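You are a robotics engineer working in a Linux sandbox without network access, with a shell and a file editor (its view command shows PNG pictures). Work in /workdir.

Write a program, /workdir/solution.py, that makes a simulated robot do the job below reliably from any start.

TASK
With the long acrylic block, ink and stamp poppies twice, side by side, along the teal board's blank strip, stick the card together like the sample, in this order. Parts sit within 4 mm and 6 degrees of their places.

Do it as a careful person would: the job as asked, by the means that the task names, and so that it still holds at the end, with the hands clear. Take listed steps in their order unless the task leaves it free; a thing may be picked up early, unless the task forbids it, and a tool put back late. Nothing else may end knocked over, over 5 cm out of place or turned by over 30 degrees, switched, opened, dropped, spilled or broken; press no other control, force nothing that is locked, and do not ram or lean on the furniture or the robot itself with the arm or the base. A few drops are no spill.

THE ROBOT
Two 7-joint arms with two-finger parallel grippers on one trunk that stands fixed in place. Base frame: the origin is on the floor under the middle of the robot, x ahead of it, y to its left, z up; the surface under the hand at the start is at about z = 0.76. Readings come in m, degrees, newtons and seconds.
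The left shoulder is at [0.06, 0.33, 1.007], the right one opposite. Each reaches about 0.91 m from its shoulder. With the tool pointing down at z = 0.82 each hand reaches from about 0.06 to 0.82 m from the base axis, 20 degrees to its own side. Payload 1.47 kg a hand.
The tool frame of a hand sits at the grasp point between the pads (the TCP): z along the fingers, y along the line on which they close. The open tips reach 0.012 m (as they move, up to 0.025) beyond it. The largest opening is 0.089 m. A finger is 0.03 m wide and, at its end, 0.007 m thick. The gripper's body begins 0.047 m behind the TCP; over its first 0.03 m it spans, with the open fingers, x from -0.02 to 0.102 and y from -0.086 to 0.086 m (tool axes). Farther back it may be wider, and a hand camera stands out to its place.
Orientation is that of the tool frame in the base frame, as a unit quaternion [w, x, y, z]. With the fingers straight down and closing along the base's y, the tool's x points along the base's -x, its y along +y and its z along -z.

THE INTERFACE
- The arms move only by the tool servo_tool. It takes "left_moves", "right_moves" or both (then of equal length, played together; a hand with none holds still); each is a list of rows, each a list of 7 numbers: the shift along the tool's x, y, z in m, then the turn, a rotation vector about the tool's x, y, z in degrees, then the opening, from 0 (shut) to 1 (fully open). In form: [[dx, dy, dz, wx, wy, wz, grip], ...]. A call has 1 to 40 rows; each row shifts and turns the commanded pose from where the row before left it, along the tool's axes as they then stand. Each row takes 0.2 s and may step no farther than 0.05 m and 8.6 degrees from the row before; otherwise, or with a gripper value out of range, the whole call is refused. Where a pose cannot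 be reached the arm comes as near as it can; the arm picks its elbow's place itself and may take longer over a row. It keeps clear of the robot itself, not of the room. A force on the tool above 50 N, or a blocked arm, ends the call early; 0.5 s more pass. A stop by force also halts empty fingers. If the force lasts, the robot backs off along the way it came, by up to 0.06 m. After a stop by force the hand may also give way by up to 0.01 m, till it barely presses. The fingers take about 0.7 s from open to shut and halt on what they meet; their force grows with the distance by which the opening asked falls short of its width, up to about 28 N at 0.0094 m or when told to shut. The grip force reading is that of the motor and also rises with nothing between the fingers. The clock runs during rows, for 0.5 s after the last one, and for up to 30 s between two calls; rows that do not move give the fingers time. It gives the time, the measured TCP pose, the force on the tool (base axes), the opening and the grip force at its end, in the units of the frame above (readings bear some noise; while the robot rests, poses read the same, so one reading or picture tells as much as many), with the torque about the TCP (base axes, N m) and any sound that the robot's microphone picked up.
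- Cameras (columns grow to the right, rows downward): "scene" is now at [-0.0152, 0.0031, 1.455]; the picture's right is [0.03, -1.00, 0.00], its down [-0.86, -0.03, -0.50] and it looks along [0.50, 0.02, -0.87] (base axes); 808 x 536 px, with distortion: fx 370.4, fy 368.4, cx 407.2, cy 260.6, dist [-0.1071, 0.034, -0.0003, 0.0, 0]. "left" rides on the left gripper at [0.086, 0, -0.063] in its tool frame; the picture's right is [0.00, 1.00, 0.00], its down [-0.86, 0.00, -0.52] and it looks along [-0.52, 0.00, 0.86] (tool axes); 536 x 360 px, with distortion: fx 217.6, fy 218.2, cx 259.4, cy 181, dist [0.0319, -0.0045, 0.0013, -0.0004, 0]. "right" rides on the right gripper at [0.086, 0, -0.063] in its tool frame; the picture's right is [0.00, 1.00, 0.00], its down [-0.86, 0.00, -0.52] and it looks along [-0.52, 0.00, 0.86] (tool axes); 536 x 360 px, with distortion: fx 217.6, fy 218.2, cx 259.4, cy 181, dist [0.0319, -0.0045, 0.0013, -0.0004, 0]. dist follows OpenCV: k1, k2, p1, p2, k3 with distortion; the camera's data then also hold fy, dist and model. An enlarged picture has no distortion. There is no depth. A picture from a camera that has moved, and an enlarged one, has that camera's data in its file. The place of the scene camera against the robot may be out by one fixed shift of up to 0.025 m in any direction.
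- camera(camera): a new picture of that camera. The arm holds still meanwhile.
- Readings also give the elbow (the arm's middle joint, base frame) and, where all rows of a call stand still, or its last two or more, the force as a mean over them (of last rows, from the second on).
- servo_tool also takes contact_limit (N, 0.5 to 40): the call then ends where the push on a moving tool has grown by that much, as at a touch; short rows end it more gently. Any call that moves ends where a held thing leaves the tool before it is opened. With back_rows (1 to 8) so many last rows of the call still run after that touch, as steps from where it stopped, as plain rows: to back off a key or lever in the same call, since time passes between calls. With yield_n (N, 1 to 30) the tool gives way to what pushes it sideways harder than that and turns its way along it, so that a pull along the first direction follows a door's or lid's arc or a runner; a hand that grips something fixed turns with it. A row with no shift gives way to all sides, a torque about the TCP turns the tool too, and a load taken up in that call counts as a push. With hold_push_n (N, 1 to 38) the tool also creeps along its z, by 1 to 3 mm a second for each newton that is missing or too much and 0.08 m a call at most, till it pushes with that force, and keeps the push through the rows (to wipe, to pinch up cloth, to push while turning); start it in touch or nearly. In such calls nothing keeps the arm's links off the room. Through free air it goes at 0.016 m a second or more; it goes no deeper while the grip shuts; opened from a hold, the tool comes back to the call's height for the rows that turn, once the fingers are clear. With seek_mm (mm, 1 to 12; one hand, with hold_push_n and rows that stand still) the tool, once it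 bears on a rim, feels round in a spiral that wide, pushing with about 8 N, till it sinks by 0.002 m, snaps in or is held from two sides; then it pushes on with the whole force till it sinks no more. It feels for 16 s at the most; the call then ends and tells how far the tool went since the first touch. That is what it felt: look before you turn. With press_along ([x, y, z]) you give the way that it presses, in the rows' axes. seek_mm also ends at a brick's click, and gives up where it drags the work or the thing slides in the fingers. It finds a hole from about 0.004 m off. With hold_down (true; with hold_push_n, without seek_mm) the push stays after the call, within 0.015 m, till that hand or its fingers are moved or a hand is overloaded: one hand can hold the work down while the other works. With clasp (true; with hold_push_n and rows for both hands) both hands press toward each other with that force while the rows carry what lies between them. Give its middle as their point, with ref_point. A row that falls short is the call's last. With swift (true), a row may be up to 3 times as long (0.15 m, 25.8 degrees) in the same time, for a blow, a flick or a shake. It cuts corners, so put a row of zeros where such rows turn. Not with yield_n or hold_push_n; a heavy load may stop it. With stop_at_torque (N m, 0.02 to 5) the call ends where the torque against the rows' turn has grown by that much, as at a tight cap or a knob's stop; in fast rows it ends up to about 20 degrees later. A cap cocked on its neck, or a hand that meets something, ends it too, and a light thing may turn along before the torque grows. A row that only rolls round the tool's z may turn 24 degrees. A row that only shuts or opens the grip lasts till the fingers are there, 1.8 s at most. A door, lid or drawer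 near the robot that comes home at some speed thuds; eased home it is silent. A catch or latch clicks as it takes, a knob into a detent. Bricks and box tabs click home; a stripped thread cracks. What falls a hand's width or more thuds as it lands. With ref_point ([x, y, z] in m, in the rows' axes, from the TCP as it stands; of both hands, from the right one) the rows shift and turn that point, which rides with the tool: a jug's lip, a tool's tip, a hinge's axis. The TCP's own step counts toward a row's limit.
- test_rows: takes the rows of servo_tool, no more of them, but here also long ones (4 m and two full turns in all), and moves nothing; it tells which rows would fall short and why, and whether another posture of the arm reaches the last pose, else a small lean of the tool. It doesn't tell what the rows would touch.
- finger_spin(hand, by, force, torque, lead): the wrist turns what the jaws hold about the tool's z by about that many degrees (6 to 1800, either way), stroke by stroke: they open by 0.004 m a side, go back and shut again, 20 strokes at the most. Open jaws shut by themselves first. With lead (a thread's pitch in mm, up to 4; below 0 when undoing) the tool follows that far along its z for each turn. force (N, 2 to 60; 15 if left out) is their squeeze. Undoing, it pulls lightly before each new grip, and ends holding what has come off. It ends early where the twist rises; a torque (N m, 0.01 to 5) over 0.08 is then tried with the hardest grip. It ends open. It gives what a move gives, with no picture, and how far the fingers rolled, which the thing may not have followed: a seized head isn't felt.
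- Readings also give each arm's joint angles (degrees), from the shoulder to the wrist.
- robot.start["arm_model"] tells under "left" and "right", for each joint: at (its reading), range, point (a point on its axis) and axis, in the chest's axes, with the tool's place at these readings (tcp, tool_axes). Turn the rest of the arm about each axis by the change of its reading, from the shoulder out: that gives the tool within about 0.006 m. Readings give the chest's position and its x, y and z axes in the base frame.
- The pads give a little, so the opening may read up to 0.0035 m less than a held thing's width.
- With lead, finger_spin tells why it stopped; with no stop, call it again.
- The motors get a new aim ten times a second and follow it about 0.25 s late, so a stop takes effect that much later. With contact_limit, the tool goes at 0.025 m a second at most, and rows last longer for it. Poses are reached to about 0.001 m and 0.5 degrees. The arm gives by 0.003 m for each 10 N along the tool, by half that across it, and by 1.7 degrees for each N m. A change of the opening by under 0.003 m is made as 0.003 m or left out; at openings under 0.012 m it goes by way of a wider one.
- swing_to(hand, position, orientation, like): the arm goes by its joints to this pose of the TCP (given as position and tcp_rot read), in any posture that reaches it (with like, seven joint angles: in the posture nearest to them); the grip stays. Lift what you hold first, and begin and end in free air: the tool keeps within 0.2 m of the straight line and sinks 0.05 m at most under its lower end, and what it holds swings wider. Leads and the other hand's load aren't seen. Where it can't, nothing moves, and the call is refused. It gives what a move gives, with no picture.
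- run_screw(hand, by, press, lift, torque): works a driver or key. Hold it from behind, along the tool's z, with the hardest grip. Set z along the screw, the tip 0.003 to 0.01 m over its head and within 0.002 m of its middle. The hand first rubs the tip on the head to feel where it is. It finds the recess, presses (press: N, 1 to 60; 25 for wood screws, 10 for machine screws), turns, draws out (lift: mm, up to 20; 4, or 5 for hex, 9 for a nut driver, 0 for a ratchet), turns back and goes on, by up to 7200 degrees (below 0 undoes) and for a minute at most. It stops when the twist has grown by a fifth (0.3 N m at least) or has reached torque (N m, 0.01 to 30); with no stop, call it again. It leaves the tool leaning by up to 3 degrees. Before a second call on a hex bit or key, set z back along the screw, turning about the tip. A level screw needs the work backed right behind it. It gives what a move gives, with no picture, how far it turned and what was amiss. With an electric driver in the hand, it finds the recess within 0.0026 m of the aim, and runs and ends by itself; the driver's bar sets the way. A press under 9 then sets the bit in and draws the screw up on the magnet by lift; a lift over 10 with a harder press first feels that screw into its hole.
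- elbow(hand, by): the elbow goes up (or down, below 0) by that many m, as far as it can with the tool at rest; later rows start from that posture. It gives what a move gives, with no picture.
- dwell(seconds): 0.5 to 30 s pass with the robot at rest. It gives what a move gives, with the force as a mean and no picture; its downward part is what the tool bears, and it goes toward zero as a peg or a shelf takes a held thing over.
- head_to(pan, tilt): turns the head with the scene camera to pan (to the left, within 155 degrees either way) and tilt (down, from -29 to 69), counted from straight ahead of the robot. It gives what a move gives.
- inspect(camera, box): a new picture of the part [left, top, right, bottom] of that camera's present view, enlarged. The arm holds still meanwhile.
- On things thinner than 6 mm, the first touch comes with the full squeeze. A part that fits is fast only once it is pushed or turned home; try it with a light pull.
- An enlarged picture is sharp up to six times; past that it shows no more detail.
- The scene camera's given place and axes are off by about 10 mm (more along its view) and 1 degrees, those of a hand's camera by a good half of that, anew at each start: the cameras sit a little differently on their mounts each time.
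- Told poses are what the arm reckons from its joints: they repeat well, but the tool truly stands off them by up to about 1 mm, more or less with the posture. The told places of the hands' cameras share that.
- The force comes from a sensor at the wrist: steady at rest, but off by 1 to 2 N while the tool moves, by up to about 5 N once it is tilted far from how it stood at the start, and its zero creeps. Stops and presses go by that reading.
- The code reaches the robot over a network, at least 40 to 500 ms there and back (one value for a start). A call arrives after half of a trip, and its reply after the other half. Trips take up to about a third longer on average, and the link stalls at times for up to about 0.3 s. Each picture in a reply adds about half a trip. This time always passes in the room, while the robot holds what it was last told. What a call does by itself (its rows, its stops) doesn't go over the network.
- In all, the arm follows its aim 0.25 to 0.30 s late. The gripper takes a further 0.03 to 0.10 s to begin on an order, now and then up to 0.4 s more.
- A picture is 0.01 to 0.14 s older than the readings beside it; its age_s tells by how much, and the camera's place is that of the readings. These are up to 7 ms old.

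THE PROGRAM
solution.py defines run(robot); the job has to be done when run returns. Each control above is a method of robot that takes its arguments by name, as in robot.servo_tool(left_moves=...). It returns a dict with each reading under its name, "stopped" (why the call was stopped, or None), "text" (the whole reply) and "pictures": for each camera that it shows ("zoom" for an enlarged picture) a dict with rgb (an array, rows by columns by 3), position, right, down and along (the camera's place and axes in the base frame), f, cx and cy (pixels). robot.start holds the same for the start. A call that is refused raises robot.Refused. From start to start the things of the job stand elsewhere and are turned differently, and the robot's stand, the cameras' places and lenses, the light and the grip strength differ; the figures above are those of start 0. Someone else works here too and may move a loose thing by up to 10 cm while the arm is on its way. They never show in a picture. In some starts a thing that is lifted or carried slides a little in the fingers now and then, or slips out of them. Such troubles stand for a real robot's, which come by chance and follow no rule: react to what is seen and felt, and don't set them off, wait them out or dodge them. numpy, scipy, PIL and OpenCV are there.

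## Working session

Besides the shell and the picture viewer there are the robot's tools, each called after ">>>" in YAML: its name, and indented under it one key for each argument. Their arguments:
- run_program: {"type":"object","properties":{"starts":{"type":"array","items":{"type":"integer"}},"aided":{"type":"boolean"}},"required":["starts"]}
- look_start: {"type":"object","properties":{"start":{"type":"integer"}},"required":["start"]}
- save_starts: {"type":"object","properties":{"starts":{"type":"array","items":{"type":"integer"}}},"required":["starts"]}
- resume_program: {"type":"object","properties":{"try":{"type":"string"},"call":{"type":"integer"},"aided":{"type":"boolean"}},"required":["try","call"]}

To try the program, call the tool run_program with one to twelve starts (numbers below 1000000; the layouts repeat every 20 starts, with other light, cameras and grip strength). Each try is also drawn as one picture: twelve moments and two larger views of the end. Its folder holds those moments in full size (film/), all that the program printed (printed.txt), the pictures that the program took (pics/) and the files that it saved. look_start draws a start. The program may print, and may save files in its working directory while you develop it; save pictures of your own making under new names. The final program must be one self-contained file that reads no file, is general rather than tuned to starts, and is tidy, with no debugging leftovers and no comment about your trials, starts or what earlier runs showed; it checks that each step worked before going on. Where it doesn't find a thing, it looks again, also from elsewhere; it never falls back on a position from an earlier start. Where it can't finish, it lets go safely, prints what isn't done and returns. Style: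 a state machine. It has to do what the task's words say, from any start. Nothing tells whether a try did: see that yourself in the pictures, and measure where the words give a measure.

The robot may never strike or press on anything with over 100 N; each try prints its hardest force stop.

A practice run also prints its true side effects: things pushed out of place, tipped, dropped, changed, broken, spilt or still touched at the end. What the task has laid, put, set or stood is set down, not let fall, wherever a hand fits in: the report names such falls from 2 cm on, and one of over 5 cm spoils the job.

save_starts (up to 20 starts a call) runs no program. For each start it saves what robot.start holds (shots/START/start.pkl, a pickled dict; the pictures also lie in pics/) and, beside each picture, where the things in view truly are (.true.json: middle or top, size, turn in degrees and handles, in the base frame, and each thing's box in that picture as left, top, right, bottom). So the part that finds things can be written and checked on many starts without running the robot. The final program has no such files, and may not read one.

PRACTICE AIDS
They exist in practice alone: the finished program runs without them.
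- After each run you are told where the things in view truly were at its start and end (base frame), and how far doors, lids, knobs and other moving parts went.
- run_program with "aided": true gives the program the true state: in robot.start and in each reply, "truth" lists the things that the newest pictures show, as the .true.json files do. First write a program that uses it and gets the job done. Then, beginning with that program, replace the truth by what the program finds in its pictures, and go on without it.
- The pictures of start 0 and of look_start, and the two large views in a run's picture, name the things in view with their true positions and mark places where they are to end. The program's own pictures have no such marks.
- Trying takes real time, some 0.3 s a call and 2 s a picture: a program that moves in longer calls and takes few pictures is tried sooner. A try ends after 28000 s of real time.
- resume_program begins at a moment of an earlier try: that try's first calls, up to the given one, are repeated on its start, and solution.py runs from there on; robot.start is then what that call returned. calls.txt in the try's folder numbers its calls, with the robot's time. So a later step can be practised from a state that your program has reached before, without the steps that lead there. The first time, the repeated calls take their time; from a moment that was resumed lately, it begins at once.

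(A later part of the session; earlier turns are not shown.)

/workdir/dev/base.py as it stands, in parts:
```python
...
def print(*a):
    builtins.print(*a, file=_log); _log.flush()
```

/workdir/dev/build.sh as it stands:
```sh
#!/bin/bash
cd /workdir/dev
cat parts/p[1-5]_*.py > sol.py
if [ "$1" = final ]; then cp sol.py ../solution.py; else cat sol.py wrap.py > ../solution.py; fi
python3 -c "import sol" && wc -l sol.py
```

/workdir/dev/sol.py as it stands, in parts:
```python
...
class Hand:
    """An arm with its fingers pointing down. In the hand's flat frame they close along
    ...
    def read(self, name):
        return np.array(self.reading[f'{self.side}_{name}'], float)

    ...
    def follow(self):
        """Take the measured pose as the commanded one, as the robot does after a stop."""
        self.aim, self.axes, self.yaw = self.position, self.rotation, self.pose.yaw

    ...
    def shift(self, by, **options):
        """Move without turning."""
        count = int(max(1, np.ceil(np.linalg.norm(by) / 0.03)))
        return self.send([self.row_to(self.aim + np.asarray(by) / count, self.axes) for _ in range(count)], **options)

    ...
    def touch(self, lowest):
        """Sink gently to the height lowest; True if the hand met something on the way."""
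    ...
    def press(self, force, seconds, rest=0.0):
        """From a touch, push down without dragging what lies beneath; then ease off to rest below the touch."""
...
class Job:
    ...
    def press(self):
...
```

```bash
cd /workdir && cat dev/parts/p1_geometry.py dev/parts/p3_things.py
```

```text
"""Stamp two poppy prints on the blank strip, then stick the card together like the sample.

Flat things are described in their own frame: axis a points to the top of the finished
card, axis b to its left. Sizes in the drawings are in mm, everything else is in m,
degrees and N. The job itself is the state machine `Job` at the end of the file.
"""
from contextlib import suppress
from dataclasses import dataclass, field
from enum import Enum, auto
from itertools import product

import cv2
import numpy as np
from scipy.optimize import least_squares
from scipy.spatial.transform import Rotation

MM = 0.001

# Heights in the base frame. Each hand ties its own readings to them by touching the card.
TABLE_Z = 0.760
LABEL_Z = 0.764          # back of the stamp, seen through the block
BOARD_Z = 0.771
CARD_Z = 0.7726
BRACKET_Z = 0.775        # the corners that hold the card on the board
FELT_Z = 0.778
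STAND_Z = 0.7788         # top of the little stands that hold the parts ready
EASEL_Z = 0.892
TRAVEL_Z = 0.94          # an empty hand clears the easel here
PAPER = 0.0024           # thickness of a part with its sticky foam


# ---------------------------------------------------------------- plane geometry

def rot2(degrees):
    c, s = np.cos(np.radians(degrees)), np.sin(np.radians(degrees))
    return np.array([[c, -s], [s, c]])


def wrap(degrees, period=360.0):
    return (degrees + period / 2) % period - period / 2


def lift(xy, z):
    xy = np.asarray(xy, float)
    return np.concatenate([xy, np.broadcast_to(z, xy.shape[:-1])[..., None]], axis=-1)


def prism(outline, low, high):
    return np.vstack([lift(outline, low), lift(outline, high)])


def rectangle(a, b, centre=(0, 0)):
    return (np.array([[-a, -b], [a, -b], [a, b], [-a, b]]) / 2 + centre) * MM


def circle(radius, centre=(0, 0), degrees=np.arange(0, 360, 10)):
    turn = np.radians(degrees)
    return (radius * np.stack([np.cos(turn), np.sin(turn)], axis=1) + centre) * MM


def depth_in(outline, xy):
    """How far a point lies inside an outline; negative outside."""
    return cv2.pointPolygonTest(np.float32(outline / MM), tuple(float(v) for v in xy / MM), True) * MM


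def edge_points(outline, spacing):
    """Points along an anticlockwise outline, with their outward normals."""
    points, normals = [], []
    for p, q in zip(outline, np.roll(outline, -1, axis=0)):
        length = np.linalg.norm(q - p)
        if length > 0:
            count = max(1, int(length / spacing))
            points += [p + (q - p) * (i + 0.5) / count for i in range(count)]
            normals += [np.array([q[1] - p[1], p[0] - q[0]]) / length] * count
    return np.array(points), np.array(normals)


def clearance(outline, others):
    """The least gap between an outline and others; negative where they overlap."""
    points = np.vstack([outline, edge_points(outline, 2 * MM)[0]])
    return min((-depth_in(other, point) for other in others for point in points), default=1.0)


class Pose:
    """Place and turn of a flat thing. p * q is q, given in p's frame, seen from outside."""

    def __init__(self, xy=(0, 0), yaw=0.0):
        self.xy, self.yaw = np.array(xy, float), float(yaw)

    def at(self, local):
        return self.xy + np.asarray(local, float) @ rot2(self.yaw).T

    def local(self, xy):
        return (np.asarray(xy, float) - self.xy) @ rot2(self.yaw)

    def inverse(self):
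        return Pose(self.local((0, 0)), -self.yaw)

    def __mul__(self, other):
        return Pose(self.at(other.xy), self.yaw + other.yaw)

    def distance(self, other):
        return float(np.linalg.norm(self.xy - other.xy))

    def close_to(self, other, distance, degrees, period=360.0):
        return self.distance(other) <= distance and abs(wrap(self.yaw - other.yaw, period)) <= degrees

    def turned_towards(self, yaw, period):
        """The same pose of a symmetric thing, named by the turn that is nearest to yaw."""
        return Pose(self.xy, yaw + wrap(self.yaw - yaw, period))


def spot(a, b, yaw=0.0):
    return Pose((a * MM, b * MM), yaw)


# ---------------------------------------------------------------- the things of the job

CARD_OUTLINE = rectangle(108, 139.7)
BOARD_OUTLINE = rectangle(210, 510, (40, 0))         # in the card's frame, like the easel
EASEL_OUTLINE = rectangle(72, 152, (109, 0))
BRACKET_OUTLINES = [rectangle(*size, np.multiply(middle, corner)) for corner in product((1, -1), repeat=2)
                    for size, middle in (((26, 7), (48, 73.5)), ((7, 26), (57.5, 63.5)))]
BLOCK_OUTLINE = rectangle(59, 148)
STRIP_OUTLINE = rectangle(57, 140)
BORDER_OUTLINE = rectangle(10, 140)
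BANNER_OUTLINE = np.array([(-10, -32), (0, -27), (10, -32), (10, 32), (0, 27), (-10, 32)]) * MM
POPPY_OUTLINE = circle(12.6, degrees=np.arange(0, 360, 36))
PETALS_OUTLINE = np.vstack([circle(6.6, rot2(turn) @ (6.7, 0), turn + np.linspace(-72, 72, 9))
                            for turn in range(0, 360, 72)])
CENTRE_OUTLINE = circle(6)
LABEL_OUTLINE = np.array([(-25, -35), (-16.5, -37.2), (1.5, -38), (17.7, -27.4), (24.7, -9.2),
                          (24.5, 11.3), (18, 26), (2.5, 38), (-25, 35.3)]) * MM
FELT_OUTLINE = rectangle(47, 75)

# The stamp's picture is a line of grass under flowers, given as (a, b, radius).
# The upper flowers are drawn differently on the stamp's label.
GRASS_OUTLINE = rectangle(2, 67, (-22.3, 0))
LOW_FLOWERS = [(-12.1, 24, 3.8), (-11.8, 7.5, 3.8), (-11.8, -6.7, 3.8), (-12, -23.5, 3.8), (-0.4, 30.3, 5.3),
               (-2.8, 15.1, 5), (1.9, 0.2, 6), (-2.7, -14.4, 5), (-0.2, -29.6, 5.3)]
PRINT_FLOWERS = LOW_FLOWERS + [(11, 21.3, 5.8), (16.6, 7.7, 6.2), (16.6, -6.7, 6.2), (11, -20.7, 6.2)]
LABEL_FLOWERS = LOW_FLOWERS + [(11.5, 14.3, 6.5), (16.5, -4, 5.5), (15.7, -17.7, 5), (10.8, -26.7, 4.5)]
PRINT_PLACES = [spot(0, 33.5), spot(0, -33.5)]       # in the strip's frame


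def draw_poppies(pattern, flowers, paper, ink):
    for a, b, radius in flowers:
        for size, value in ((radius + 0.3, ink), (radius - 0.3, paper), (0.4 * radius, ink)):
            pattern.paint(circle(size, (a, b)), value)
    pattern.paint(GRASS_OUTLINE, (paper + ink) / 2)
    return pattern


def label_pattern():
    pattern = Pattern(brightness, LABEL_OUTLINE, 3 * MM, 0.3 * MM, blur=1 * MM, least=0.45)
    pattern.weights, pattern.values = np.maximum(pattern.weights, pattern.inside), 0.3 + 0.7 * pattern.inside
    return draw_poppies(pattern, LABEL_FLOWERS, 1.0, -1.0)


def print_pattern():
    pattern = Pattern(inked, rectangle(48, 66), 3 * MM, 0.3 * MM, blur=0.8 * MM, least=0.4)
    pattern.weights, pattern.values = pattern.inside, np.zeros_like(pattern.values)
    return draw_poppies(pattern, PRINT_FLOWERS, 0.0, 1.0)


def photo_pattern(view, outline, pose, z):
    """The ink marks within an outline, just as they look in this view."""
    pattern = Pattern(inked, 0.95 * outline, 4 * MM, blur=0.7 * MM, least=0.7)
    pattern.values, clear = view.plan(inked, pose, z, pattern.half, pattern.cell)
    pattern.weights = pattern.inside * clear
    return pattern


@dataclass(eq=False)
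class Thing:
    """Something flat that a hand has to find."""
    name: str
    hand: 'Hand'
    pattern: Pattern
    outline: np.ndarray
    symmetry: int                # it looks the same again after this turn; 0 if it is round
    pose: Pose                   # where it was last seen or is expected
    base: float                  # the height that it rests at
    face: float = PAPER          # how far above its base the pattern lies
    thickness: float = PAPER
    bite: float = 8.4 * MM       # how far under its top the fingertips grip it, so that it may slide a little
    place: Pose = None           # where the sample has it, in the card's frame
    beneath: 'Thing' = None      # the part that it goes on, if not on the card itself
    press_spots: tuple = (0,)    # in mm along b
    slack: int = 0               # how far from its middle it may be gripped, in mm along b
    flats: tuple = (0,)          # the directions across which it can be gripped
    stand: Pose = None           # where it lay ready, in the card's frame
    lane: int = 18               # its way along the board, in mm along a: clear of the easel and of stands' edges
    held: Pose = None            # while in the fingers: its pose in the hand's frame ...
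    hang: float = 0.0            # ... and how far its base hangs under the TCP
    stuck: bool = False
    brushed: bool = False
    picks: int = 0
    nudges: int = 0
    wipes: int = 0
    failed_grips: list = field(default_factory=list)

    @property
    def width(self):
        return np.ptp(self.outline, axis=0).min()

    @property
    def depth(self):
        """How far it or the fingertips that hold it reach under the TCP."""
        return max(self.hang, tip_reach(self.width))

    @property
    def ends(self):
        """Where along b the fingertips can push its ends sideways."""
        b = max(self.outline[:, 1].max() - 22 * MM, 0)
        return {b, -b}

    @property
    def place_z(self):
        return CARD_Z + (PAPER if self.beneath else 0)

    def find_in(self, view, near, base, reach, turn):
        """Its pose in a view, if it lies within reach and turn of near, and the quality of the match."""
        pose, quality = match(view, self.pattern, near, base + self.face, reach, min(turn, self.symmetry / 2))
        expected = pose.distance(near) < 4 * MM          # there a weaker match will do
        if quality < self.pattern.least - 0.1 * expected:
            return None, quality
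        return pose.turned_towards(near.yaw, self.symmetry or 360), quality

    def grips(self):
        """Poses of the hand, in this thing's frame, from which the fingers close across its width."""
        return [spot(0, b, flat + side) for b in range(-self.slack, self.slack + 1, 5)
                for flat in self.flats for side in (90, -90)]


def card_parts(card, left, right):
    """The parts in the order of assembly: where they lie ready, and where the sample has them."""
    def part(name, hand, colour, outline, symmetry, stand, place, looks=None, band=3, **details):
        pattern = Pattern(colour, outline if looks is None else looks, band * MM, least=0.67)
        return Thing(name, hand, pattern, outline, symmetry, card * stand, STAND_Z, place=place, stand=stand, **details)

    border = dict(press_spots=(35, -35), slack=60, lane=40)
    flower = dict(looks=PETALS_OUTLINE, flats=(18, 54, 90, 126, 162))
    dome = dict(looks=circle(5.3), band=4.5, thickness=5 * MM, bite=6 * MM, flats=range(0, 180, 15))
    poppies = [part('orange poppy', left, orange, POPPY_OUTLINE, 72, spot(48, 126), spot(-40, -52), **flower),
               part('red poppy', left, red, POPPY_OUTLINE, 72, spot(48, 198), spot(-40, -21), **flower)]
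    return [
        part('strip', right, white, STRIP_OUTLINE, 180, spot(-8, -172), spot(13.5, 0),
             press_spots=(35, -35), slack=40, lane=-8),
        part('lower border', right, red, BORDER_OUTLINE, 180, spot(70, -172), spot(-20.5, 0), **border),
        part('upper border', right, red, BORDER_OUTLINE, 180, spot(112, -172), spot(47.5, 0), **border),
        *poppies,
        part('banner', left, green, BANNER_OUTLINE, 180, spot(108, 160), spot(-40, 32), slack=25),
        *(part(f"{poppy.name}'s centre", left, black, CENTRE_OUTLINE, 0, spot(-64, 0) * poppy.stand, poppy.place,
               beneath=poppy, **dome) for poppy in poppies),
    ]
```

```bash
cd /workdir && cat dev/parts/p2_vision.py; cat dev/wrap.py; sed -n 60,160p runs/092_start7/calls.txt | cut -c1-220
```

```text
# ---------------------------------------------------------------- colours

def ramp(value, low, high):
    return np.clip((value - low) / (high - low), 0, 1)


def warmth(rgb):
    return (rgb[..., 0] - rgb[..., 1]) / (rgb[..., 0] + rgb[..., 1] + 10)


def yellowness(rgb):
    return (rgb[..., 1] - rgb[..., 2]) / (rgb[..., 1] + rgb[..., 2] + 10)


def teal(rgb):
    return ramp(warmth(rgb), -0.05, -0.17) * ramp(rgb.max(axis=-1), 30, 60)


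def pale(rgb):
    return ramp(warmth(rgb), -0.17, -0.04) * ramp(rgb.max(axis=-1), 30, 70)


def white(rgb):
    return pale(rgb) * ramp(yellowness(rgb), 0.12, 0.05)


def red(rgb):
    return ramp(warmth(rgb) - np.maximum(yellowness(rgb), 0), 0.08, 0.35)


def orange(rgb):
    return ramp(yellowness(rgb), 0.08, 0.33) * ramp(warmth(rgb), -0.1, 0.05)


def green(rgb):
    return ramp(yellowness(rgb), 0.04, 0.22) * ramp(warmth(rgb), -0.02, -0.14)


def black(rgb):
    """Graded, so that neither a highlight nor the blur of a bright neighbour eats much of it."""
    return ramp(rgb.max(axis=-1), 180, 0) * ramp(np.ptp(rgb, axis=-1), 85, 0) * ramp(warmth(rgb), -0.26, 0) / 2


def navy(rgb):
    rgb = cv2.GaussianBlur(rgb, (0, 0), 0.8)
    return ramp(warmth(rgb) + yellowness(rgb), -0.08, -0.3) * ramp(rgb.max(axis=-1), 150, 100)


def brightness(rgb):
    return rgb[..., 2] / 128


def inked(rgb):
    """Thin dark marks, whatever the light on the paper around them."""
    grey = rgb.mean(axis=-1)
    return 2 * (1 - grey / (cv2.morphologyEx(grey, cv2.MORPH_CLOSE, np.ones((13, 13))) + 5))


# ---------------------------------------------------------------- pictures

class View:
    """A picture with its camera. fix corrects the told mount: a shift and a rotation vector."""

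    def __init__(self, picture, fix=np.zeros(6)):
        self.picture = picture
        told = np.array([picture['right'], picture['down'], picture['along']], float).T
        self.origin = np.array(picture['position'], float) + told @ fix[:3]
        self.axes = told @ Rotation.from_rotvec(fix[3:]).as_matrix()
        self.focal = np.array([picture['f'], picture.get('fy', picture['f'])], float)
        self.centre = np.array([picture['cx'], picture['cy']], float)
        self.dist = np.array(picture.get('dist', np.zeros(5)), float)
        self.clear = np.ones(picture['rgb'].shape[:2], np.uint8)

    def project(self, points):
        seen = (points - self.origin) @ self.axes
        flat = np.clip(seen[..., :2] / np.maximum(seen[..., 2:], 1e-3), -1.8, 1.8)
        x, y = flat[..., 0], flat[..., 1]
        k1, k2, p1, p2, k3 = self.dist
        r2 = x * x + y * y
        radial = 1 + r2 * (k1 + r2 * (k2 + r2 * k3))
        bent = np.stack([x * radial + 2 * p1 * x * y + p2 * (r2 + 2 * x * x),
                         y * radial + 2 * p2 * x * y + p1 * (r2 + 2 * y * y)], axis=-1)
        return bent * self.focal + self.centre

    def ground(self, pixels, z):
        """Where the rays through these pixels meet the level z."""
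        flat = ((pixels - self.centre) / self.focal).reshape(-1, 1, 2)
        rays = lift(cv2.undistortPoints(flat, np.eye(3), self.dist).reshape(-1, 2), 1.0) @ self.axes.T
        return self.origin[:2] + rays[:, :2] * ((z - self.origin[2]) / rays[:, 2:])

    def hide(self, corners):
        """Leave the convex body with these corners out of all measurements."""
        body = (corners[:, None] + (corners - corners[:, None]) * np.linspace(0, 1, 9)[:, None, None, None])
        body = body.reshape(-1, 3)
        body = body[(body - self.origin) @ self.axes[:, 2] > 0.005]
        if len(body) >= 3:
            cv2.fillConvexPoly(self.clear, cv2.convexHull(self.project(body).astype(np.int32)), 0)

    def sample(self, colour, points, blur=0.0):
        """A colour measure at a 2-D array of points, and which of them are in sight."""
        pixels = self.project(points).astype(np.float32)
        measure = colour(self.picture['rgb'].astype(np.float32)).astype(np.float32)
        if blur:
            distance = np.linalg.norm(points.mean(axis=(0, 1)) - self.origin)
            measure = cv2.GaussianBlur(measure, (0, 0), blur * self.focal[0] / distance)
        return (cv2.remap(measure, pixels, None, cv2.INTER_LINEAR),
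                cv2.remap(self.clear, pixels, None, cv2.INTER_NEAREST).astype(np.float32))

    def plan(self, colour, pose, z, half, cell, blur=0.0):
        """The level z around a pose as seen from above; columns run along a, rows along b."""
        a, b = (np.arange(-n, n + 1) * cell for n in np.broadcast_to(half, 2))
        return self.sample(colour, lift(pose.at(np.stack(np.meshgrid(a, b), axis=-1)), z), blur)


class Pattern:
    """How a flat thing looks from above in one colour measure: values, and where they count."""

    def __init__(self, colour, outline, band, cell=0.25 * MM, blur=0.5 * MM, least=0.6):
        """A filled outline, judged within band of its edge; a match must reach the quality least."""
        self.colour, self.band, self.cell, self.blur, self.least = colour, band, cell, blur, least
        self.extent = np.abs(outline).max(axis=0) + band
        self.half = np.ceil(self.extent / cell).astype(int)
        self.values = np.zeros(2 * self.half[::-1] + 1, np.float32)
        self.paint(outline, 1.0)
        inside = self.values.astype(np.uint8)
        from_edge = sum(cv2.distanceTransform(side, cv2.DIST_L2, 3) for side in (inside, 1 - inside))
        self.inside = self.values.copy()
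        self.weights = np.float32(from_edge * cell <= band)

    def paint(self, outline, value):
        corners = np.round((outline / self.cell + self.half) * 16).astype(np.int32)
        cv2.fillPoly(self.values, [corners], value, shift=4)

    def resampled(self, cell, blur):
        half = np.ceil(self.extent / cell).astype(int)
        scale = self.cell / cell
        shrink = np.column_stack([np.eye(2) * scale, half - self.half * scale])
        soft = [cv2.GaussianBlur(self.values, (0, 0), blur / self.cell),
                cv2.GaussianBlur(self.weights, (0, 0), 0.4 / scale)]
        return half, [cv2.warpAffine(layer, shrink, tuple(int(n) for n in 2 * half + 1)) for layer in soft]


def correlate(image, clear, values, weights):
    """Normalised correlation over the pixels in sight, for every shift of the pattern."""
    def total(layer, kernel):
        return cv2.matchTemplate(layer, kernel, cv2.TM_CCORR)

    values = values - np.float32(np.average(values, weights=weights))
    count = total(clear, weights) + 1e-3
    image_sum, pattern_sum = total(clear * image, weights), total(clear, weights * values)
    image_spread = total(clear * image ** 2, weights) - image_sum ** 2 / count
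    pattern_spread = total(clear, weights * values ** 2) - pattern_sum ** 2 / count
    shared = total(clear * image, weights * values) - image_sum * pattern_sum / count
    spread = np.maximum(pattern_spread * (image_spread + 0.004 * count), 1e-6)
    in_sight = pattern_spread / np.sum(weights * values ** 2)
    return shared / np.sqrt(spread) * ramp(in_sight, 0.2, 0.4)


def best_pose(view, pattern, near, z, reach, turn, cell):
    """One pass over all shifts within reach and all turns within turn, on a grid of cell."""
    blur = max(0.6 * cell, pattern.blur)
    half, (values, weights) = pattern.resampled(cell, blur)
    shifts = int(np.ceil(reach / cell))
    radius = int(np.hypot(*half) + 1.42 * shifts) + 1
    layers = view.plan(pattern.colour, near, z, radius, cell, 0.8 * blur)
    step = np.degrees(1.5 / np.hypot(*half))
    steps = int(np.ceil(turn / step))
    best = Pose(near.xy, near.yaw), -1.0
    for yaw in np.linspace(-turn, turn, 2 * steps + 1):
        turned = np.column_stack([rot2(yaw), radius - rot2(yaw) @ (half + shifts)])
        size = tuple(int(n) for n in 2 * (half + shifts) + 1)
        image, clear = (cv2.warpAffine(layer, turned, size, flags=cv2.INTER_LINEAR | cv2.WARP_INVERSE_MAP)
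                        for layer in layers)
        _, quality, _, peak = cv2.minMaxLoc(correlate(image, clear, values, weights))
        if quality > best[1]:
            best = near * Pose(yaw=yaw) * Pose((np.array(peak) - shifts) * cell), quality
    return best, step


def match(view, pattern, near, z, reach, turn):
    """The pose at level z where the pattern fits best, from coarse to fine, and how well it fits."""
    cell = max(min(reach / 8, pattern.band / 2), pattern.cell)
    while True:
        (near, quality), step = best_pose(view, pattern, near, z, reach, turn, cell)
        if cell <= pattern.cell:
            return near, quality
        reach, turn, cell = 2 * cell, min(turn, 1.5 * step), max(cell / 2.5, pattern.cell)


def find_edges(view, card, points, normals, reach):
    """Where the pale card gives way to teal near these points of its outline,
    which of them are in sight, and which of those show a sound edge."""
    points, normals = card.at(points), normals @ rot2(card.yaw).T
    steps = np.linspace(-reach, reach, 41)
    lines = lift(points[:, None] + steps[:, None] * normals[:, None], CARD_Z)
    profile, clear = view.sample(lambda rgb: rgb[..., 0], lines)
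    fall = -np.gradient(cv2.GaussianBlur(profile, (9, 1), 1.5), axis=1)
    around_peak = np.abs(np.arange(len(steps)) - fall.argmax(axis=1)[:, None]) <= 8
    weight = np.maximum(fall - 0.5 * fall.max(axis=1)[:, None], 0) * around_peak + 1e-12
    offset = weight @ steps / weight.sum(axis=1)
    in_sight = clear.all(axis=1)
    sound = in_sight & (np.abs(offset) < 0.85 * reach) & (profile[:, 0] > 1.2 * profile[:, -1])
    return points + offset[:, None] * normals, in_sight, sound


def fit_card(view, near):
    """The card's exact pose from its edges; None unless both long and short ones bear it out."""
    points, normals = edge_points(CARD_OUTLINE, 1.5 * MM)
    change = np.zeros(3)

    def gaps(x):
        return np.sum(((near * spot(*x)).local(found) - points) * normals, axis=1) / MM

    for reach in (3.5 * MM, 1.5 * MM):
        found, in_sight, sound = find_edges(view, near * spot(*change), points, normals, reach)
        change = least_squares(lambda x: np.r_[gaps(x)[sound], 0.3 * x], change, loss='cauchy', f_scale=0.4).x
    agree = sound & (np.abs(gaps(change)) < 0.7)
    if all(np.sum(agree & side) >= max(4, np.sum(in_sight & side) / 2) for side in np.abs(normals.T) > 0.5):
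        return near * spot(*change)
    return None


def fit_camera(sightings):
    """From (view, rough pose) of the card seen several ways: the camera's fix, the card's
    pose, and the share of its edge that agrees with them."""
    points, normals = edge_points(CARD_OUTLINE, 3 * MM)
    views, poses = zip(*sightings)
    fix, card = np.zeros(6), poses[-1]
    for reach in (8 * MM, 4 * MM, 2.5 * MM):
        edges = []
        for view, pose in zip(views, poses):
            view = View(view.picture, fix)
            found, _, sound = find_edges(view, pose, points, normals, reach)
            if sound.sum() > 10:
                edges.append((view.picture, view.project(lift(found[sound], CARD_Z)), sound))

        def misfit(x):
            pose = Pose(x[6:8], x[8])
            gaps = [np.sum((pose.local(View(picture, x[:6]).ground(pixels, CARD_Z)) - points[sound])
                           * normals[sound], axis=1) / MM for picture, pixels, sound in edges]
            return np.concatenate(gaps + [x[:3] / 0.01, x[3:6] / 0.02])

        fit = least_squares(misfit, np.r_[fix, card.xy, card.yaw], loss='cauchy', f_scale=0.4,
                            x_scale=[1e-3] * 8 + [0.1])
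        fix, card = fit.x[:6], Pose(fit.x[6:8], fit.x[8])
        poses = [card] * len(views)
    return fix, card, np.sum(np.abs(fit.fun) < 0.6) / (len(points) * len(views))




# ======== development wrapper
import time as _time, pickle as _pickle
_log = open('log.txt', 'w')
def _L(*a):
    print(*a, file=_log); _log.flush()
Pose.__repr__ = lambda s: f'({s.xy[0]*1000:.1f},{s.xy[1]*1000:.1f},{s.yaw:.1f})'
class _Spy:
    def __init__(s, robot):
        s._r = robot; s.start = robot.start; s.Refused = robot.Refused; s.n = 0; s.pics = 0; s.T = {}; s.clock = 0; s.note(robot.start)
    def note(s, r):
        seen = {}
        for t in r.get('truth', []) or []:
            if t['name'] == 'cream card base': s.card = t
            seen.setdefault(t['name'], []).append((*[round(v * 1000) for v in t['centre']], round(t.get('yaw') or 0), round(t.get('tilt') or 0)))
        for k, vs in seen.items():
            old = s.T.setdefault(k, [])
            for v in vs:
                if not any(np.abs(np.subtract(v, o)).max() < (1 if 'acrylic' not in k and 'pad' not in k else 3) for o in old[-6:]):
                    if any(w in k for w in ('acrylic','blank strip','border','banner','poppy c','paper poppy','easel','teal','cream')) or k=='black ink pad': _L(f'      true {k}: {v}')
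                    old.append(v)
    def __getattr__(s, name):
        def call(**kw):
            r = getattr(s._r, name)(**kw); s.n += 1
            s.clock = r.get('clock', s.clock)
            if name in ('camera', 'inspect'): s.pics += 1; _L(f'   pic {s.pics} call {s.n}')
            if r.get('stopped') and 'changed by' not in r['stopped']: _L('   STOP', s.n, r['stopped'])
            for l in r['text'].split('\n'):
                if 'sound' in l or 'heard' in l or 'microphone' in l: _L('   SOUND', l[:150])
            s.note(r); return r
        return call
def _trace(cls, name, before=None, after=None):
    f = getattr(cls, name)
    def g(self, *a, **k):
        if before: before(self, *a, **k)
        try: r = f(self, *a, **k)
        except Setback as e:
            if before: _L('   SETBACK', name, e)
            raise
        if after: after(self, r, *a, **k)
        return r
    setattr(cls, name, g)
for _s in State:
    if _s is not State.DONE:
        _trace(Job, _s.name.lower(), lambda j, _n=_s.name: _L(f'{_n} {j.to_do[0].name if j.to_do else ""} call {j.robot.n} t {j.robot.clock} cpu {_time.process_time():.0f}'))
_r1 = lambda v: np.round(v, 1).tolist()
_trace(Thing, 'find_in', None, lambda t, r, view, near, base, reach, turn: _L(f'   see {t.name} {r[0]} q {r[1]:.2f} near {near} base {base*1000:.1f}' + (f' card {t.hand.card.inverse()*r[0]}' if r[0] else '')))
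_trace(Hand, 'settle', None, lambda h, r, pose, z: _L(f'   settle off {_r1((h.position-lift(pose.xy,z))*1000)} yaw {h.pose.yaw-pose.yaw:.1f} n {h.robot.n} j7 {h.read("joint angles")[6]}'))
_trace(Hand, 'touch', None, lambda h, r, low: _L(f'   touch {r} at {_r1(h.position*1000)} tip {(h.position[2]-tip_reach(h.read("finger_gap")))*1000:.1f} low {low*1000:.1f} F {_r1(h.read("force")-h.tare)}'))
_trace(Hand, 'set_opening', None, lambda h, r, o: _L(f'   open {o*1000:.1f} gap {h.read("finger_gap")*1000:.1f} gf {h.read("grasp_force")} at {_r1(h.position*1000)} F {h.read("force").tolist()}'))
_trace(Job, 'calibrate_hand', None, lambda j, r, h: _L(f'   cal {h.side} {h.card} level {h.level*1000:.1f} fix {_r1(h.fix*1000)}'))
_held = lambda j, r, t=None: (t := t or j.block) and _L(f'   held {t.held} hang {t.hang*1000:.1f} gap {t.hand.read("finger_gap")*1000:.1f} gf {t.hand.read("grasp_force")}')
_trace(Job, 'measure_grip', None, _held); _trace(Job, 'watch_block', None, _held)
_trace(Job, 'aim_for', None, lambda j, r, t: _L(f'   aim {t.hand.card.inverse()*r}'))
_press = Hand.press
def _p(h, force, seconds, rest=0.0):
    send, p0, out = h.send, h.position, []
    def s2(rows, **k):
        r = send(rows, **k); out.append(f'{_r1((h.position-p0)*1000)}{_r1(h.read("force")-h.tare)}'); return r
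    h.send = s2
    try: _press(h, force, seconds, rest)
    finally: del h.send; _L('   press', len(out), ' '.join(out[-2:]).replace(', ', ','))
Hand.press = _p
_match = match
def match(view, pattern, near, z, reach, turn):
    r = _match(view, pattern, near, z, reach, turn)
    if pattern.colour in (pale, teal) or pattern.least == 0.4: _L(f'   match {pattern.colour.__name__} {r[0]} rel {near.inverse()*r[0]} q {r[1]:.2f}')
    if turn == 0 and reach < MM: _L(f'   lift {z*1000:.1f} q {r[1]:.2f}')
    return r
_trace(Job, 'stays_behind', None, lambda j, r, p, m: r or _L('   CLING'))
_trace(Hand, 'dab', None, lambda h, r, f: _L(f'   dab {r} tip {(h.position[2]-tip_reach(0))*1000:.1f} {h.reading["text"][:200]!r}'))
def _final(job, robot):
    if 'truth' not in robot.start: return
    r = job.robot.camera(camera='scene'); c = job.robot.card; card = Pose(c['centre'][:2], c['yaw'] + 90); out = []
    goals = {'blank strip': [(13.5, 0)], 'red dotted border': [(47.5, 0), (-20.5, 0)], 'green banner': [(-40, 32)], 'red paper poppy': [(-40, -21)],
             'orange paper poppy': [(-40, -52)], 'black poppy centre': [(-40, -21), (-40, -52)]}
    for t in r['truth']:
        if t['name'] in goals:
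            p = card.local(t['centre'][:2]) * 1000; g = min(goals[t['name']], key=lambda g: np.linalg.norm(p - g))
            out.append(f"{t['name'].split()[0][:3]}{t['name'].split()[-1][:3]} {p[0]-g[0]:.0f},{p[1]-g[1]:.0f},{t['yaw']-c['yaw']:.0f},z{t['centre'][2]*1000-772:.0f}")
    _L('FINAL card', c['centre'], c['yaw'], '|', ' | '.join(out))
def run(robot):
    job = Job(_Spy(robot))
    try: job.run()
    finally:
        try: _final(job, robot)
        except Exception as e: _L('no final', repr(e))
        _L('END', job.robot.n, job.robot.pics, job.robot.clock)
        _pickle.dump({h.side: (h.fix, h.level, h.card and (h.card.xy, h.card.yaw)) for h in (job.left, job.right)}, open('cal.pkl', 'wb'))
_fit = fit_card
def fit_card(view, near):
    r = _fit(view, near); _L(f'   cardfit {r} rel {r and near.inverse()*r}'); return r
_find = Job.find
def _f(j):
    r = _find(j); t = j.thing
    if t.place is not None and t.base < STAND_Z - MM:
        o = [j.seen_by(t.hand, p).at(p.outline) for p in j.parts if p.stuck and p is not t and p is not t.beneath and not p.beneath]
        _L(f'   LAID {t.name} pressed {t.stuck} err {(t.hand.card*t.place).inverse()*t.pose} gap {clearance(t.pose.at(t.outline), o)*1000:.1f}')
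    return r
Job.find = _f
_shift = Hand.shift
def _sh(h, by, **k):
    r = _shift(h, by, **k)
    if k.get('contact_limit') == 3.0: _L(f'   sweep {_r1(np.asarray(by)*1000)} stop {r} at {_r1(h.card.local(h.position[:2])*1000)} z {h.position[2]*1000-25.3:.1f} F {_r1(h.push)}')
    return r
Hand.shift = _sh
def _bonds(j):
    h = j.left; out = []
    names = {'strip': 'blank strip', 'lower border': 'red dotted border', 'banner': 'green banner', 'red poppy': 'red paper poppy', 'orange poppy': 'orange paper poppy'}
    def rel(p):
        T = j.robot._r.camera(camera='left')['truth']; c = [t for t in T if t['name'] == 'cream card base'][0]; card = Pose(c['centre'][:2], c['yaw'] + 90)
        qs = [card.local(t['centre'][:2]) for t in T if t['name'] == names.get(p.name, 'black poppy centre')]
        return min(qs, key=lambda q: np.linalg.norm(q - p.place.xy)) * 1000 if qs else np.full(2, np.nan)
    h.fly(h.card * spot(-30, 0, 90), 0.83, 0)
    for p in (j.parts[6], j.parts[7], j.parts[5], j.parts[3], j.parts[4], j.parts[1], j.parts[0]):
        if not p.stuck: continue
        j.to_do = [p]; p.hand = h if p.hand is h else p.hand
        pose = j.seen_by(h, p); R = rot2(h.card.yaw)
        if p.slack >= 40: start, d = pose.xy + R @ (-3 * MM * (p.slack > 40), 87 * MM), -R[:, 1]
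        else: start, d = pose.xy + R @ (-(p.width / 2 + 8.5 * MM), 0), R[:, 0]
        h.rise_to(0.815); h.move((Pose(start, h.yaw), 0.815)); a = rel(p)
        h.settle(Pose(start, h.yaw), p.base + p.thickness + 4 * MM + tip_reach(0)); hit = h.touch(p.base + 1.2 * MM + tip_reach(0)); F = []
        h.shift(lift(1.5 * MM * d, 0))
        for k in range(18 * (not hit)):
            h.shift(lift(0.35 * MM * d, 0)); F.append(round(float(-h.push[:2] @ d), 1))
            if F[-1] > 0.8: break
        h.shift(lift(-3 * MM * d, 0)); h.rise_to(0.815); b = rel(p)
        out.append(f"{p.name[:3]}{'C' if p.beneath else ''} {'HIT' if hit else 'ok' if F[-1] > 0.8 else 'FREE'} {len(F)} {max(F, default=0)} d{np.linalg.norm(b - a):.0f}")
    j.to_do = []; _L('BONDS', ' | '.join(out)); h.park()
BOND_TEST = False
_final0 = _final
def _final(job, robot):
    _final0(job, robot)
    if BOND_TEST and 'truth' in robot.start: _bonds(job)
if hasattr(Job, 'card_stays'):
    _cs = Job.card_stays
    def _c2(j, part, rise):
        global match
        m, qs = match, []
        def spy(*a):
            r = _match(*a); qs.append(round(r[1], 2)); return r
        match = spy
        try: r = _cs(j, part, rise)
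        finally: match = m
        if qs:
            T = j.robot._r.camera(camera=part.hand.side).get('truth', [])
            _L(f'STAYS {r} rise {rise*1000:.0f} {qs}', [(t['name'][:5], round(t['centre'][2]*1000), round(t['tilt'])) for t in T if t['name'] in ('cream card base', 'blank strip')])
        return r
    Job.card_stays = _c2
60 86.2 s camera
61 89.2 s servo_tool
62 90.8 s servo_tool
63 91.0 s camera
64 92.3 s servo_tool
65 93.4 s servo_tool
66 94.3 s servo_tool
67 95.2 s servo_tool
68 96.0 s servo_tool
69 97.6 s servo_tool
70 99.4 s servo_tool
71 99.5 s camera
72 101.5 s servo_tool
73 106.9 s servo_tool
74 108.3 s servo_tool
75 108.5 s camera
76 109.7 s servo_tool
77 109.9 s camera
78 111.5 s servo_tool
79 111.7 s camera
80 113.7 s servo_tool
81 114.7 s servo_tool
82 114.8 s camera
83 117.2 s servo_tool
84 118.1 s servo_tool
85 119.0 s servo_tool
86 119.8 s servo_tool
87 120.7 s servo_tool
88 121.9 s dwell
89 123.1 s servo_tool
90 124.0 s servo_tool
91 124.9 s servo_tool
92 125.0 s camera
93 126.8 s servo_tool
94 126.9 s camera
95 129.1 s servo_tool
96 129.9 s servo_tool
97 130.8 s servo_tool
98 131.7 s servo_tool
99 132.6 s servo_tool
100 133.4 s servo_tool
101 134.3 s servo_tool
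102 135.5 s dwell
103 136.8 s servo_tool
104 137.7 s servo_tool
105 139.6 s servo_tool
106 139.7 s camera
107 141.5 s servo_tool
108 141.9 s camera
109 143.6 s servo_tool
110 144.4 s servo_tool
111 144.6 s camera
112 146.6 s servo_tool
113 147.5 s servo_tool
114 148.4 s servo_tool
115 149.3 s servo_tool
116 150.2 s servo_tool
117 151.1 s servo_tool
118 151.9 s servo_tool
119 154.1 s dwell
120 155.4 s servo_tool
121 156.3 s servo_tool
122 159.5 s servo_tool
123 159.7 s camera
124 159.9 s inspect
125 161.5 s servo_tool
126 161.7 s camera
127 164.0 s servo_tool
128 164.2 s camera
129 166.2 s servo_tool
130 167.0 s servo_tool
131 167.9 s servo_tool
132 168.1 s camera
133 170.5 s servo_tool
134 171.4 s servo_tool
135 172.2 s servo_tool
136 173.1 s servo_tool
137 174.0 s servo_tool
138 174.9 s servo_tool
139 176.0 s dwell
140 177.3 s servo_tool
141 178.2 s servo_tool
142 179.1 s servo_tool
143 179.2 s camera
144 180.9 s servo_tool
145 181.1 s camera
146 184.2 s servo_tool
147 185.1 s servo_tool
148 186.0 s servo_tool
149 186.9 s servo_tool
150 187.0 s camera
151 190.2 s servo_tool
152 190.3 s camera
153 193.4 s servo_tool
154 194.3 s servo_tool
155 196.4 s servo_tool
156 196.5 s camera
157 199.1 s servo_tool
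158 200.6 s servo_tool
159 200.8 s camera
160 204.0 s servo_tool
```

```bash
cd /workdir && grep -n "" runs/092_start7/log.txt | sed -n '/INK acrylic block call 6/,/call 15[0-9] t/p' | cut -c1-230 | head -130; cat runs/093_start7/exp.txt | cut -c1-330; ls runs/092_start7
```

```text
start [ 409.8 -278.4  805.4] [-0.5  1.4  9.8] [0.   0.21 0.03] [('long acry', [410, -277, 790], -94, 0), ('poppy fie', [410, -277, 780], 86, 180), ('black ink', [411, -280, 769], -5, 0)]
quick lift [ 407.  -279.8  821.8] [ 0.   0.  -1.8] [ 0.02 -0.01 -0.02] [('long acry', [408, -279, 806], -94, 0), ('poppy fie', [408, -279, 796], 86, 180), ('black ink', [409, -281, 769], -5, 0)]
touch [ 408.  -279.5  805.5] [ 0.1  0.  -0.9] [ 0.02  0.   -0.01] [('long acry', [408, -278, 790], -94, 0), ('poppy fie', [408, -279, 780], 86, 180), ('black ink', [410, -280, 769], -4, 0)]
pressed [ 407.5 -279.5  805.3] [ 0.2  0.  -1.7] [0.01 0.02 0.  ] [('long acry', [408, -278, 790], -94, 0), ('poppy fie', [408, -278, 780], 86, 180), ('black ink', [410, -280, 769], -4, 0)]
quick lift [ 408.2 -279.5  827. ] [ 0.   0.  -1.9] [ 0.    0.   -0.02] [('long acry', [409, -278, 812], -94, 0), ('poppy fie', [408, -278, 802], 86, 180), ('black ink', [410, -280, 769], -4, 0)]
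touch [ 408.5 -279.4  805.7] [ 0.1 -0.1 -1.9] [0.   0.01 0.  ] [('long acry', [409, -278, 790], -94, 0), ('poppy fie', [409, -278, 780], 86, 180), ('black ink', [412, -280, 769], -5, 0)]
pressed [ 407.6 -279.3  805.3] [-0.1 -0.3  0.4] [ 0.05  0.02 -0.01] [('long acry', [408, -278, 790], -94, 0), ('poppy fie', [408, -279, 780], 86, 180), ('black ink', [411, -280, 769], -5, 0)]
quick lift [ 407.3 -279.9  826.7] [ 0.3  0.2 -1.5] [-0.04  0.03  0.  ] [('long acry', [408, -279, 811], -94, 0), ('poppy fie', [408, -279, 802], 86, 180), ('black ink', [411, -280, 769], -5, 0)]
touch [ 408.2 -279.4  805.3] [ 0.4 -0.4  0.5] [-0.02  0.03  0.  ] [('long acry', [409, -278, 790], -94, 0), ('poppy fie', [408, -278, 780], 86, 180), ('black ink', [411, -280, 769], -5, 0)]
pressed [ 408.3 -278.9  805.4] [-0.1  0.1  0.4] [ 0.06 -0.01  0.  ] [('long acry', [408, -278, 790], -94, 0), ('poppy fie', [408, -278, 780], 86, 180), ('black ink', [411, -279, 769], -4, 0)]
quick lift [ 407.7 -279.7  827.1] [-0.2  0.1 -2. ] [-0.01 -0.03 -0.02] [('long acry', [408, -278, 812], -94, 0), ('poppy fie', [408, -279, 802], 86, 180), ('black ink', [411, -279, 769], -4, 0)]
cal.pkl
calls.txt
film
film.png
log.txt
pics
printed.txt
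solution.py
```

```bash
cd /workdir && grep -n "^INK\|^STAMP" runs/092_start7/log.txt | head; awk '/^INK acrylic block call 12/{p=1} p{print; n++} n>48{exit}' runs/092_start7/log.txt | cut -c1-200; awk '/^INK acrylic block call 7/{p=1} p{print; n++} n>40{exit}' runs/092_start7/log.txt | cut -c1-200
```

```text
79:INK acrylic block call 72 t 101.5 cpu 9
107:STAMP acrylic block call 103 t 136.8 cpu 13
128:INK acrylic block call 124 t 159.5 cpu 16
161:INK acrylic block call 154 t 194.3 cpu 25
192:INK acrylic block call 174 t 221.8 cpu 27
232:INK acrylic block call 200 t 255.4 cpu 31
236:INK acrylic block call 201 t 258.4 cpu 31
239:INK acrylic block call 202 t 259.3 cpu 31
242:INK acrylic block call 203 t 260.2 cpu 31
245:INK acrylic block call 204 t 261.2 cpu 31
INK acrylic block call 124 t 159.5 cpu 16
   pic 34 call 126
   see ink pad (405.5,-278.5,-3.9) q 0.87 near (405.7,-278.5,-4.2) base 760.0 card (61.6,-337.4,-3.8)
      true long acrylic block: (410, -277, 813, -94, 0)
   pic 35 call 128
   held (-0.0,0.0,-89.8) hang 29.5 gap 58.8 gf 27.2
      true long acrylic block: (410, -278, 797, -94, 0)
   settle off [-0.2, -0.0, 0.2] yaw -0.0 n 131 j7 106.5
   pic 36 call 132
   held (-0.0,0.4,-89.4) hang 28.5 gap 58.8 gf 27.3
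      true long acrylic block: (409, -277, 790, -94, 0)
   touch True at [408.5, -278.4, 806.9] tip 784.8 low 802.5 F [-0.1, -0.5, 1.1]
   press 6 [1.0,0.0,-0.1][-1.6,0.7,13.0] [-1.0,-0.3,-0.2][0.0,-0.6,0.7]
      true long acrylic block: (404, -277, 812, -94, 0)
   pic 37 call 143
   held (-0.0,0.4,-89.4) hang 28.5 gap 58.8 gf 27.6
      true long acrylic block: (404, -277, 796, -94, 0)
   settle off [0.4, -0.3, 0.1] yaw 0.1 n 144 j7 107.5
   pic 38 call 145
   held (-0.2,-4.1,-89.4) hang 34.5 gap 58.8 gf 26.9
      true long acrylic block: (399, -277, 802, -94, 0)
   settle off [-0.7, 0.3, 0.2] yaw -0.4 n 149 j7 109.4
   pic 39 call 150
   held (-0.6,-9.7,-88.7) hang 40.5 gap 58.8 gf 27.4
      true long acrylic block: (394, -276, 808, -95, 0)
   settle off [0.4, -0.3, 0.2] yaw 0.3 n 151 j7 110.5
   pic 40 call 152
   held (-0.5,-13.9,-88.7) hang 46.5 gap 58.8 gf 26.7
      true long acrylic block: (394, -276, 803, -95, 0)
   touch False at [394.0, -277.4, 820.3] tip 798.2 low 820.5 F [0.0, 0.0, -0.1]
   SETBACK ink the stamp met nothing
RECOVER acrylic block call 153 t 193.4 cpu 25
      true long acrylic block: (394, -276, 829, -95, 0)
INK acrylic block call 154 t 194.3 cpu 25
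      true long acrylic block: (481, -272, 829, -92, 0)
   pic 41 call 156
   see ink pad None q 0.38 near (405.5,-278.5,-3.9) base 760.0
      true long acrylic block: (482, -272, 922, -92, 0)
      true long acrylic block: (404, -307, 922, -92, 0)
   pic 42 call 159
   see ink pad (305.1,-161.9,0.5) q 0.84 near (405.5,-278.5,-3.9) base 760.0 card (-39.0,-221.1,0.6)
      true long acrylic block: (381, -155, 829, -92, 0)
   pic 43 call 161
   see ink pad None q 0.44 near (305.1,-161.9,0.5) base 760.0
      true long acrylic block: (381, -155, 922, -91, 0)
      true long acrylic block: (304, -191, 922, -91, 0)
   pic 44 call 164
   see ink pad (426.3,-146.5,3.4) q 0.68 near (305.1,-161.9,0.5) base 760.0 card (82.2,-205.3,3.5)
      true long acrylic block: (502, -139, 823, -91, 0)
INK acrylic block call 72 t 101.5 cpu 9
      true long acrylic block: (507, -283, 809, -70, 1)
      true long acrylic block: (496, -279, 810, -90, 1)
   pic 23 call 75
   see ink pad (405.4,-278.5,-4.8) q 0.86 near (407.5,-284.3,-4.5) base 760.0 card (61.5,-337.4,-4.7)
      true long acrylic block: (493, -273, 809, -90, 1)
   pic 24 call 77
   see ink pad (405.7,-278.5,-4.2) q 0.86 near (405.4,-278.5,-4.8) base 760.0 card (61.8,-337.5,-4.1)
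      true long acrylic block: (406, -278, 810, -95, 1)
   pic 25 call 79
   held (-0.4,-0.4,-89.5) hang 27.5 gap 58.8 gf 26.8
      true long acrylic block: (407, -278, 794, -94, 1)
   settle off [0.0, 0.3, 0.2] yaw -0.2 n 81 j7 108.6
   pic 26 call 82
   held (-0.4,0.3,-89.5) hang 28.5 gap 58.8 gf 27.0
      true long acrylic block: (408, -277, 790, -95, 0)
   touch True at [408.0, -277.7, 806.7] tip 784.6 low 802.5 F [-0.6, 0.6, 1.1]
   press 5 [1.2,0.2,0.1][-2.2,-1.1,13.0] [-0.1,0.3,0.3][0.0,-0.2,2.4]
   pic 27 call 92
   held (-0.4,-0.1,-89.5) hang 28.5 gap 58.8 gf 27.2
      true long acrylic block: (404, -277, 795, -95, 0)
   settle off [0.3, -0.1, -0.2] yaw -0.2 n 93 j7 109.3
   pic 28 call 94
   held (-0.4,0.6,-89.5) hang 28.5 gap 58.8 gf 27.3
      true long acrylic block: (404, -277, 790, -95, 0)
   touch True at [403.1, -278.1, 806.9] tip 784.8 low 802.5 F [-0.4, -0.1, 0.6]
      true black ink pad: (411, -280, 769, -4, 0)
   press 7 [1.6,0.4,-0.1][-1.6,1.3,15.7] [-0.7,-0.2,-0.2][-0.3,-0.2,2.3]
STAMP acrylic block call 103 t 136.8 cpu 13
      true long acrylic block: (403, -277, 811, -95, 0)
      true long acrylic block: (406, -106, 810, -90, 0)
   pic 29 call 106
   see strip (335.6,-112.9,-0.5) q 0.89 near (336.2,-112.9,-0.1) base 778.8 card (-8.6,-172.0,-0.4)
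      true long acrylic block: (336, -77, 811, -90, 0)
   pic 30 call 108
   held (-0.7,0.1,-89.9) hang 28.5 gap 58.8 gf 26.8
      true long acrylic block: (336, -77, 798, -91, 0)
   settle off [-0.4, 0.1, 0.0] yaw -0.1 n 110 j7 133.4
   pic 31 call 111
   held (-0.7,0.4,-89.5) hang 28.5 gap 58.8 gf 27.4
      true long acrylic block: (336, -77, 793, -90, 0)
```

```bash
cd /workdir/dev && ./build.sh final >/dev/null && cat > exp42.py <<'EOF'

out = open('exp.txt', 'w')
def log(*a): print(*a, file=out, flush=True)
def run(robot):
    h = Hand(robot, 'right'); h.opening = 0.0; h.yaw = -90; h.follow()
    def show(tag):
        T = robot.camera(camera='right').get('truth', [])
        log(tag, np.round(h.position * 1000, 1), h.read('force'), h.read('ft_torque'),
            [(t['name'][:9], [round(v * 1000) for v in t['centre']], round(t['yaw']), t.get('tilt')) for t in T if t['name'][:7] in ('poppy f', 'long ac', 'black i')])
        return {t['name'][:7]: t for t in T}
    show('start'); z = 0.8054
    for force in (2, 8, 14, 22):
        h.shift((0.004 if force == 2 else 0, 0, z + 0.006 - h.aim[2])); h.touch(z - 0.005); show('touch')
        if force > 2:
            h.press(force, 1.0); show(f'pressed {force}')
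        h.shift((0, 0, 0.015), contact_limit=15.0); T = show('lift')
        if 'poppy f' in T and T['poppy f']['centre'][2] > 0.788: break
    h.shift((0, 0, 0.05)); show('high')
EOF
cat sol.py exp42.py > ../solution.py
```

```text
(no output)
```

>>> resume_program:
  try: "092_start7"
  call: 143
  aided: true

```text
start 7: the program ran to its end; ended at 185 s after 8 calls; force stops 0; side effects: none; picture: runs/094_start7/film.png
truly, at the start (base frame, m): long acrylic block middle [0.592, -0.325, 0.772], turned 92.0 degrees; blank strip middle [0.337, -0.112, 0.78], turned -90.0 degrees; red dotted border middle [0.415, -0.112, 0.78], turned -90.0 degrees; red dotted border middle [0.457, -0.112, 0.78], turned -90.0 degrees; green banner middle [0.453, 0.22, 0.78], turned -90.0 degrees; red paper poppy middle [0.393, 0.258, 0.78], turned -90.0 degrees; orange paper poppy middle [0.393, 0.186, 0.78], turned -90.0 degrees; black poppy centre middle [0.329, 0.258, 0.781], turned -90.0 degrees; black poppy centre middle [0.329, 0.186, 0.781], turned -90.0 degrees; sample card easel middle [0.454, 0.06, 0.831], turned -90.0 degrees; teal layout board middle [0.385, 0.06, 0.769], turned -90.0 degrees; cream card base middle [0.345, 0.06, 0.772], turned -90.0 degrees; grid paper middle [0.686, 0.098, 0.763], its own corners [[0.547, 0.314, 0.763], [0.546, -0.118, 0.763], [0.825, -0.119, 0.763], [0.826, 0.313, 0.763]], 100% lying open; folded white card base middle [0.704, 0.122, 0.764], its own corners [[0.653, 0.192, 0.765], [0.653, 0.052, 0.765], [0.653, 0.052, 0.764], [0.653, 0.192, 0.764]], 52% lying open; poppy stamp case lid middle [0.749, 0.3, 0.777], turned to -0.0 degrees (shut 0.0, open 184.0); black ink pad middle [0.408, -0.281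, 0.769], turned -5.0 degrees
truly, at the end (base frame, m): long acrylic block middle [0.407, -0.278, 0.855], turned -94.0 degrees; blank strip middle [0.337, -0.112, 0.78], turned -90.0 degrees; red dotted border middle [0.415, -0.112, 0.78], turned -90.0 degrees; red dotted border middle [0.457, -0.112, 0.78], turned -90.0 degrees; green banner middle [0.453, 0.22, 0.78], turned -90.0 degrees; red paper poppy middle [0.393, 0.258, 0.78], turned -90.0 degrees; orange paper poppy middle [0.393, 0.186, 0.78], turned -90.0 degrees; black poppy centre middle [0.329, 0.258, 0.781], turned -90.0 degrees; black poppy centre middle [0.329, 0.186, 0.781], turned -90.0 degrees; poppy field cling stamp middle [0.408, -0.278, 0.845], turned 86.0 degrees; black ink pad middle [0.41, -0.281, 0.769], turned -5.0 degrees; stamp scrub pad middle [0.595, -0.5, 0.767], turned -93.0 degrees; sample card easel middle [0.454, 0.06, 0.831], turned -90.0 degrees; teal layout board middle [0.385, 0.06, 0.769], turned -90.0 degrees; cream card base middle [0.345, 0.06, 0.772], turned -90.0 degrees; sponge middle [0.73, -0.43, 0.776]
truly, parts that move: poppy stamp case lid turns from 0 (shut) to 184 (open) degrees: -0 at the start, -0 to -0 on the way, -0 at the end
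```

```bash
cd /workdir && cp dev/final_v74.py solution.py; cat runs/094_start7/exp.txt | cut -c1-330
```

```text
start [ 403.5 -278.6  827.4] [ 0.1 -0.1 -1.6] [ 0.02  0.01 -0.01] [('long acry', [404, -277, 812], -94, 0), ('poppy fie', [408, -278, 780], 86, 180), ('black ink', [409, -281, 769], -5, 0), ('black ink', [784, -292, 766], -87, 0)]
touch [ 407.  -278.6  805.4] [-0.5  0.1 -0.4] [ 0.02  0.02 -0.02] [('long acry', [408, -278, 790], -94, 0), ('poppy fie', [408, -278, 780], 86, 180), ('black ink', [410, -281, 769], -5, 0), ('black ink', [784, -292, 766], -87, 0)]
lift [ 406.5 -278.6  820.4] [-0.2 -0.2 -1.9] [0.02 0.   0.01] [('long acry', [407, -278, 805], -94, 0), ('poppy fie', [408, -278, 795], 86, 180), ('black ink', [410, -281, 769], -5, 0), ('black ink', [784, -292, 766], -87, 0)]
high [ 406.6 -279.3  870.7] [ 0.2  0.2 -1.8] [-0.03  0.03  0.  ] [('long acry', [407, -278, 855], -94, 0), ('poppy fie', [408, -278, 845], 86, 180), ('black ink', [410, -281, 769], -5, 0), ('black ink', [784, -292, 766], -87, 0)]
```

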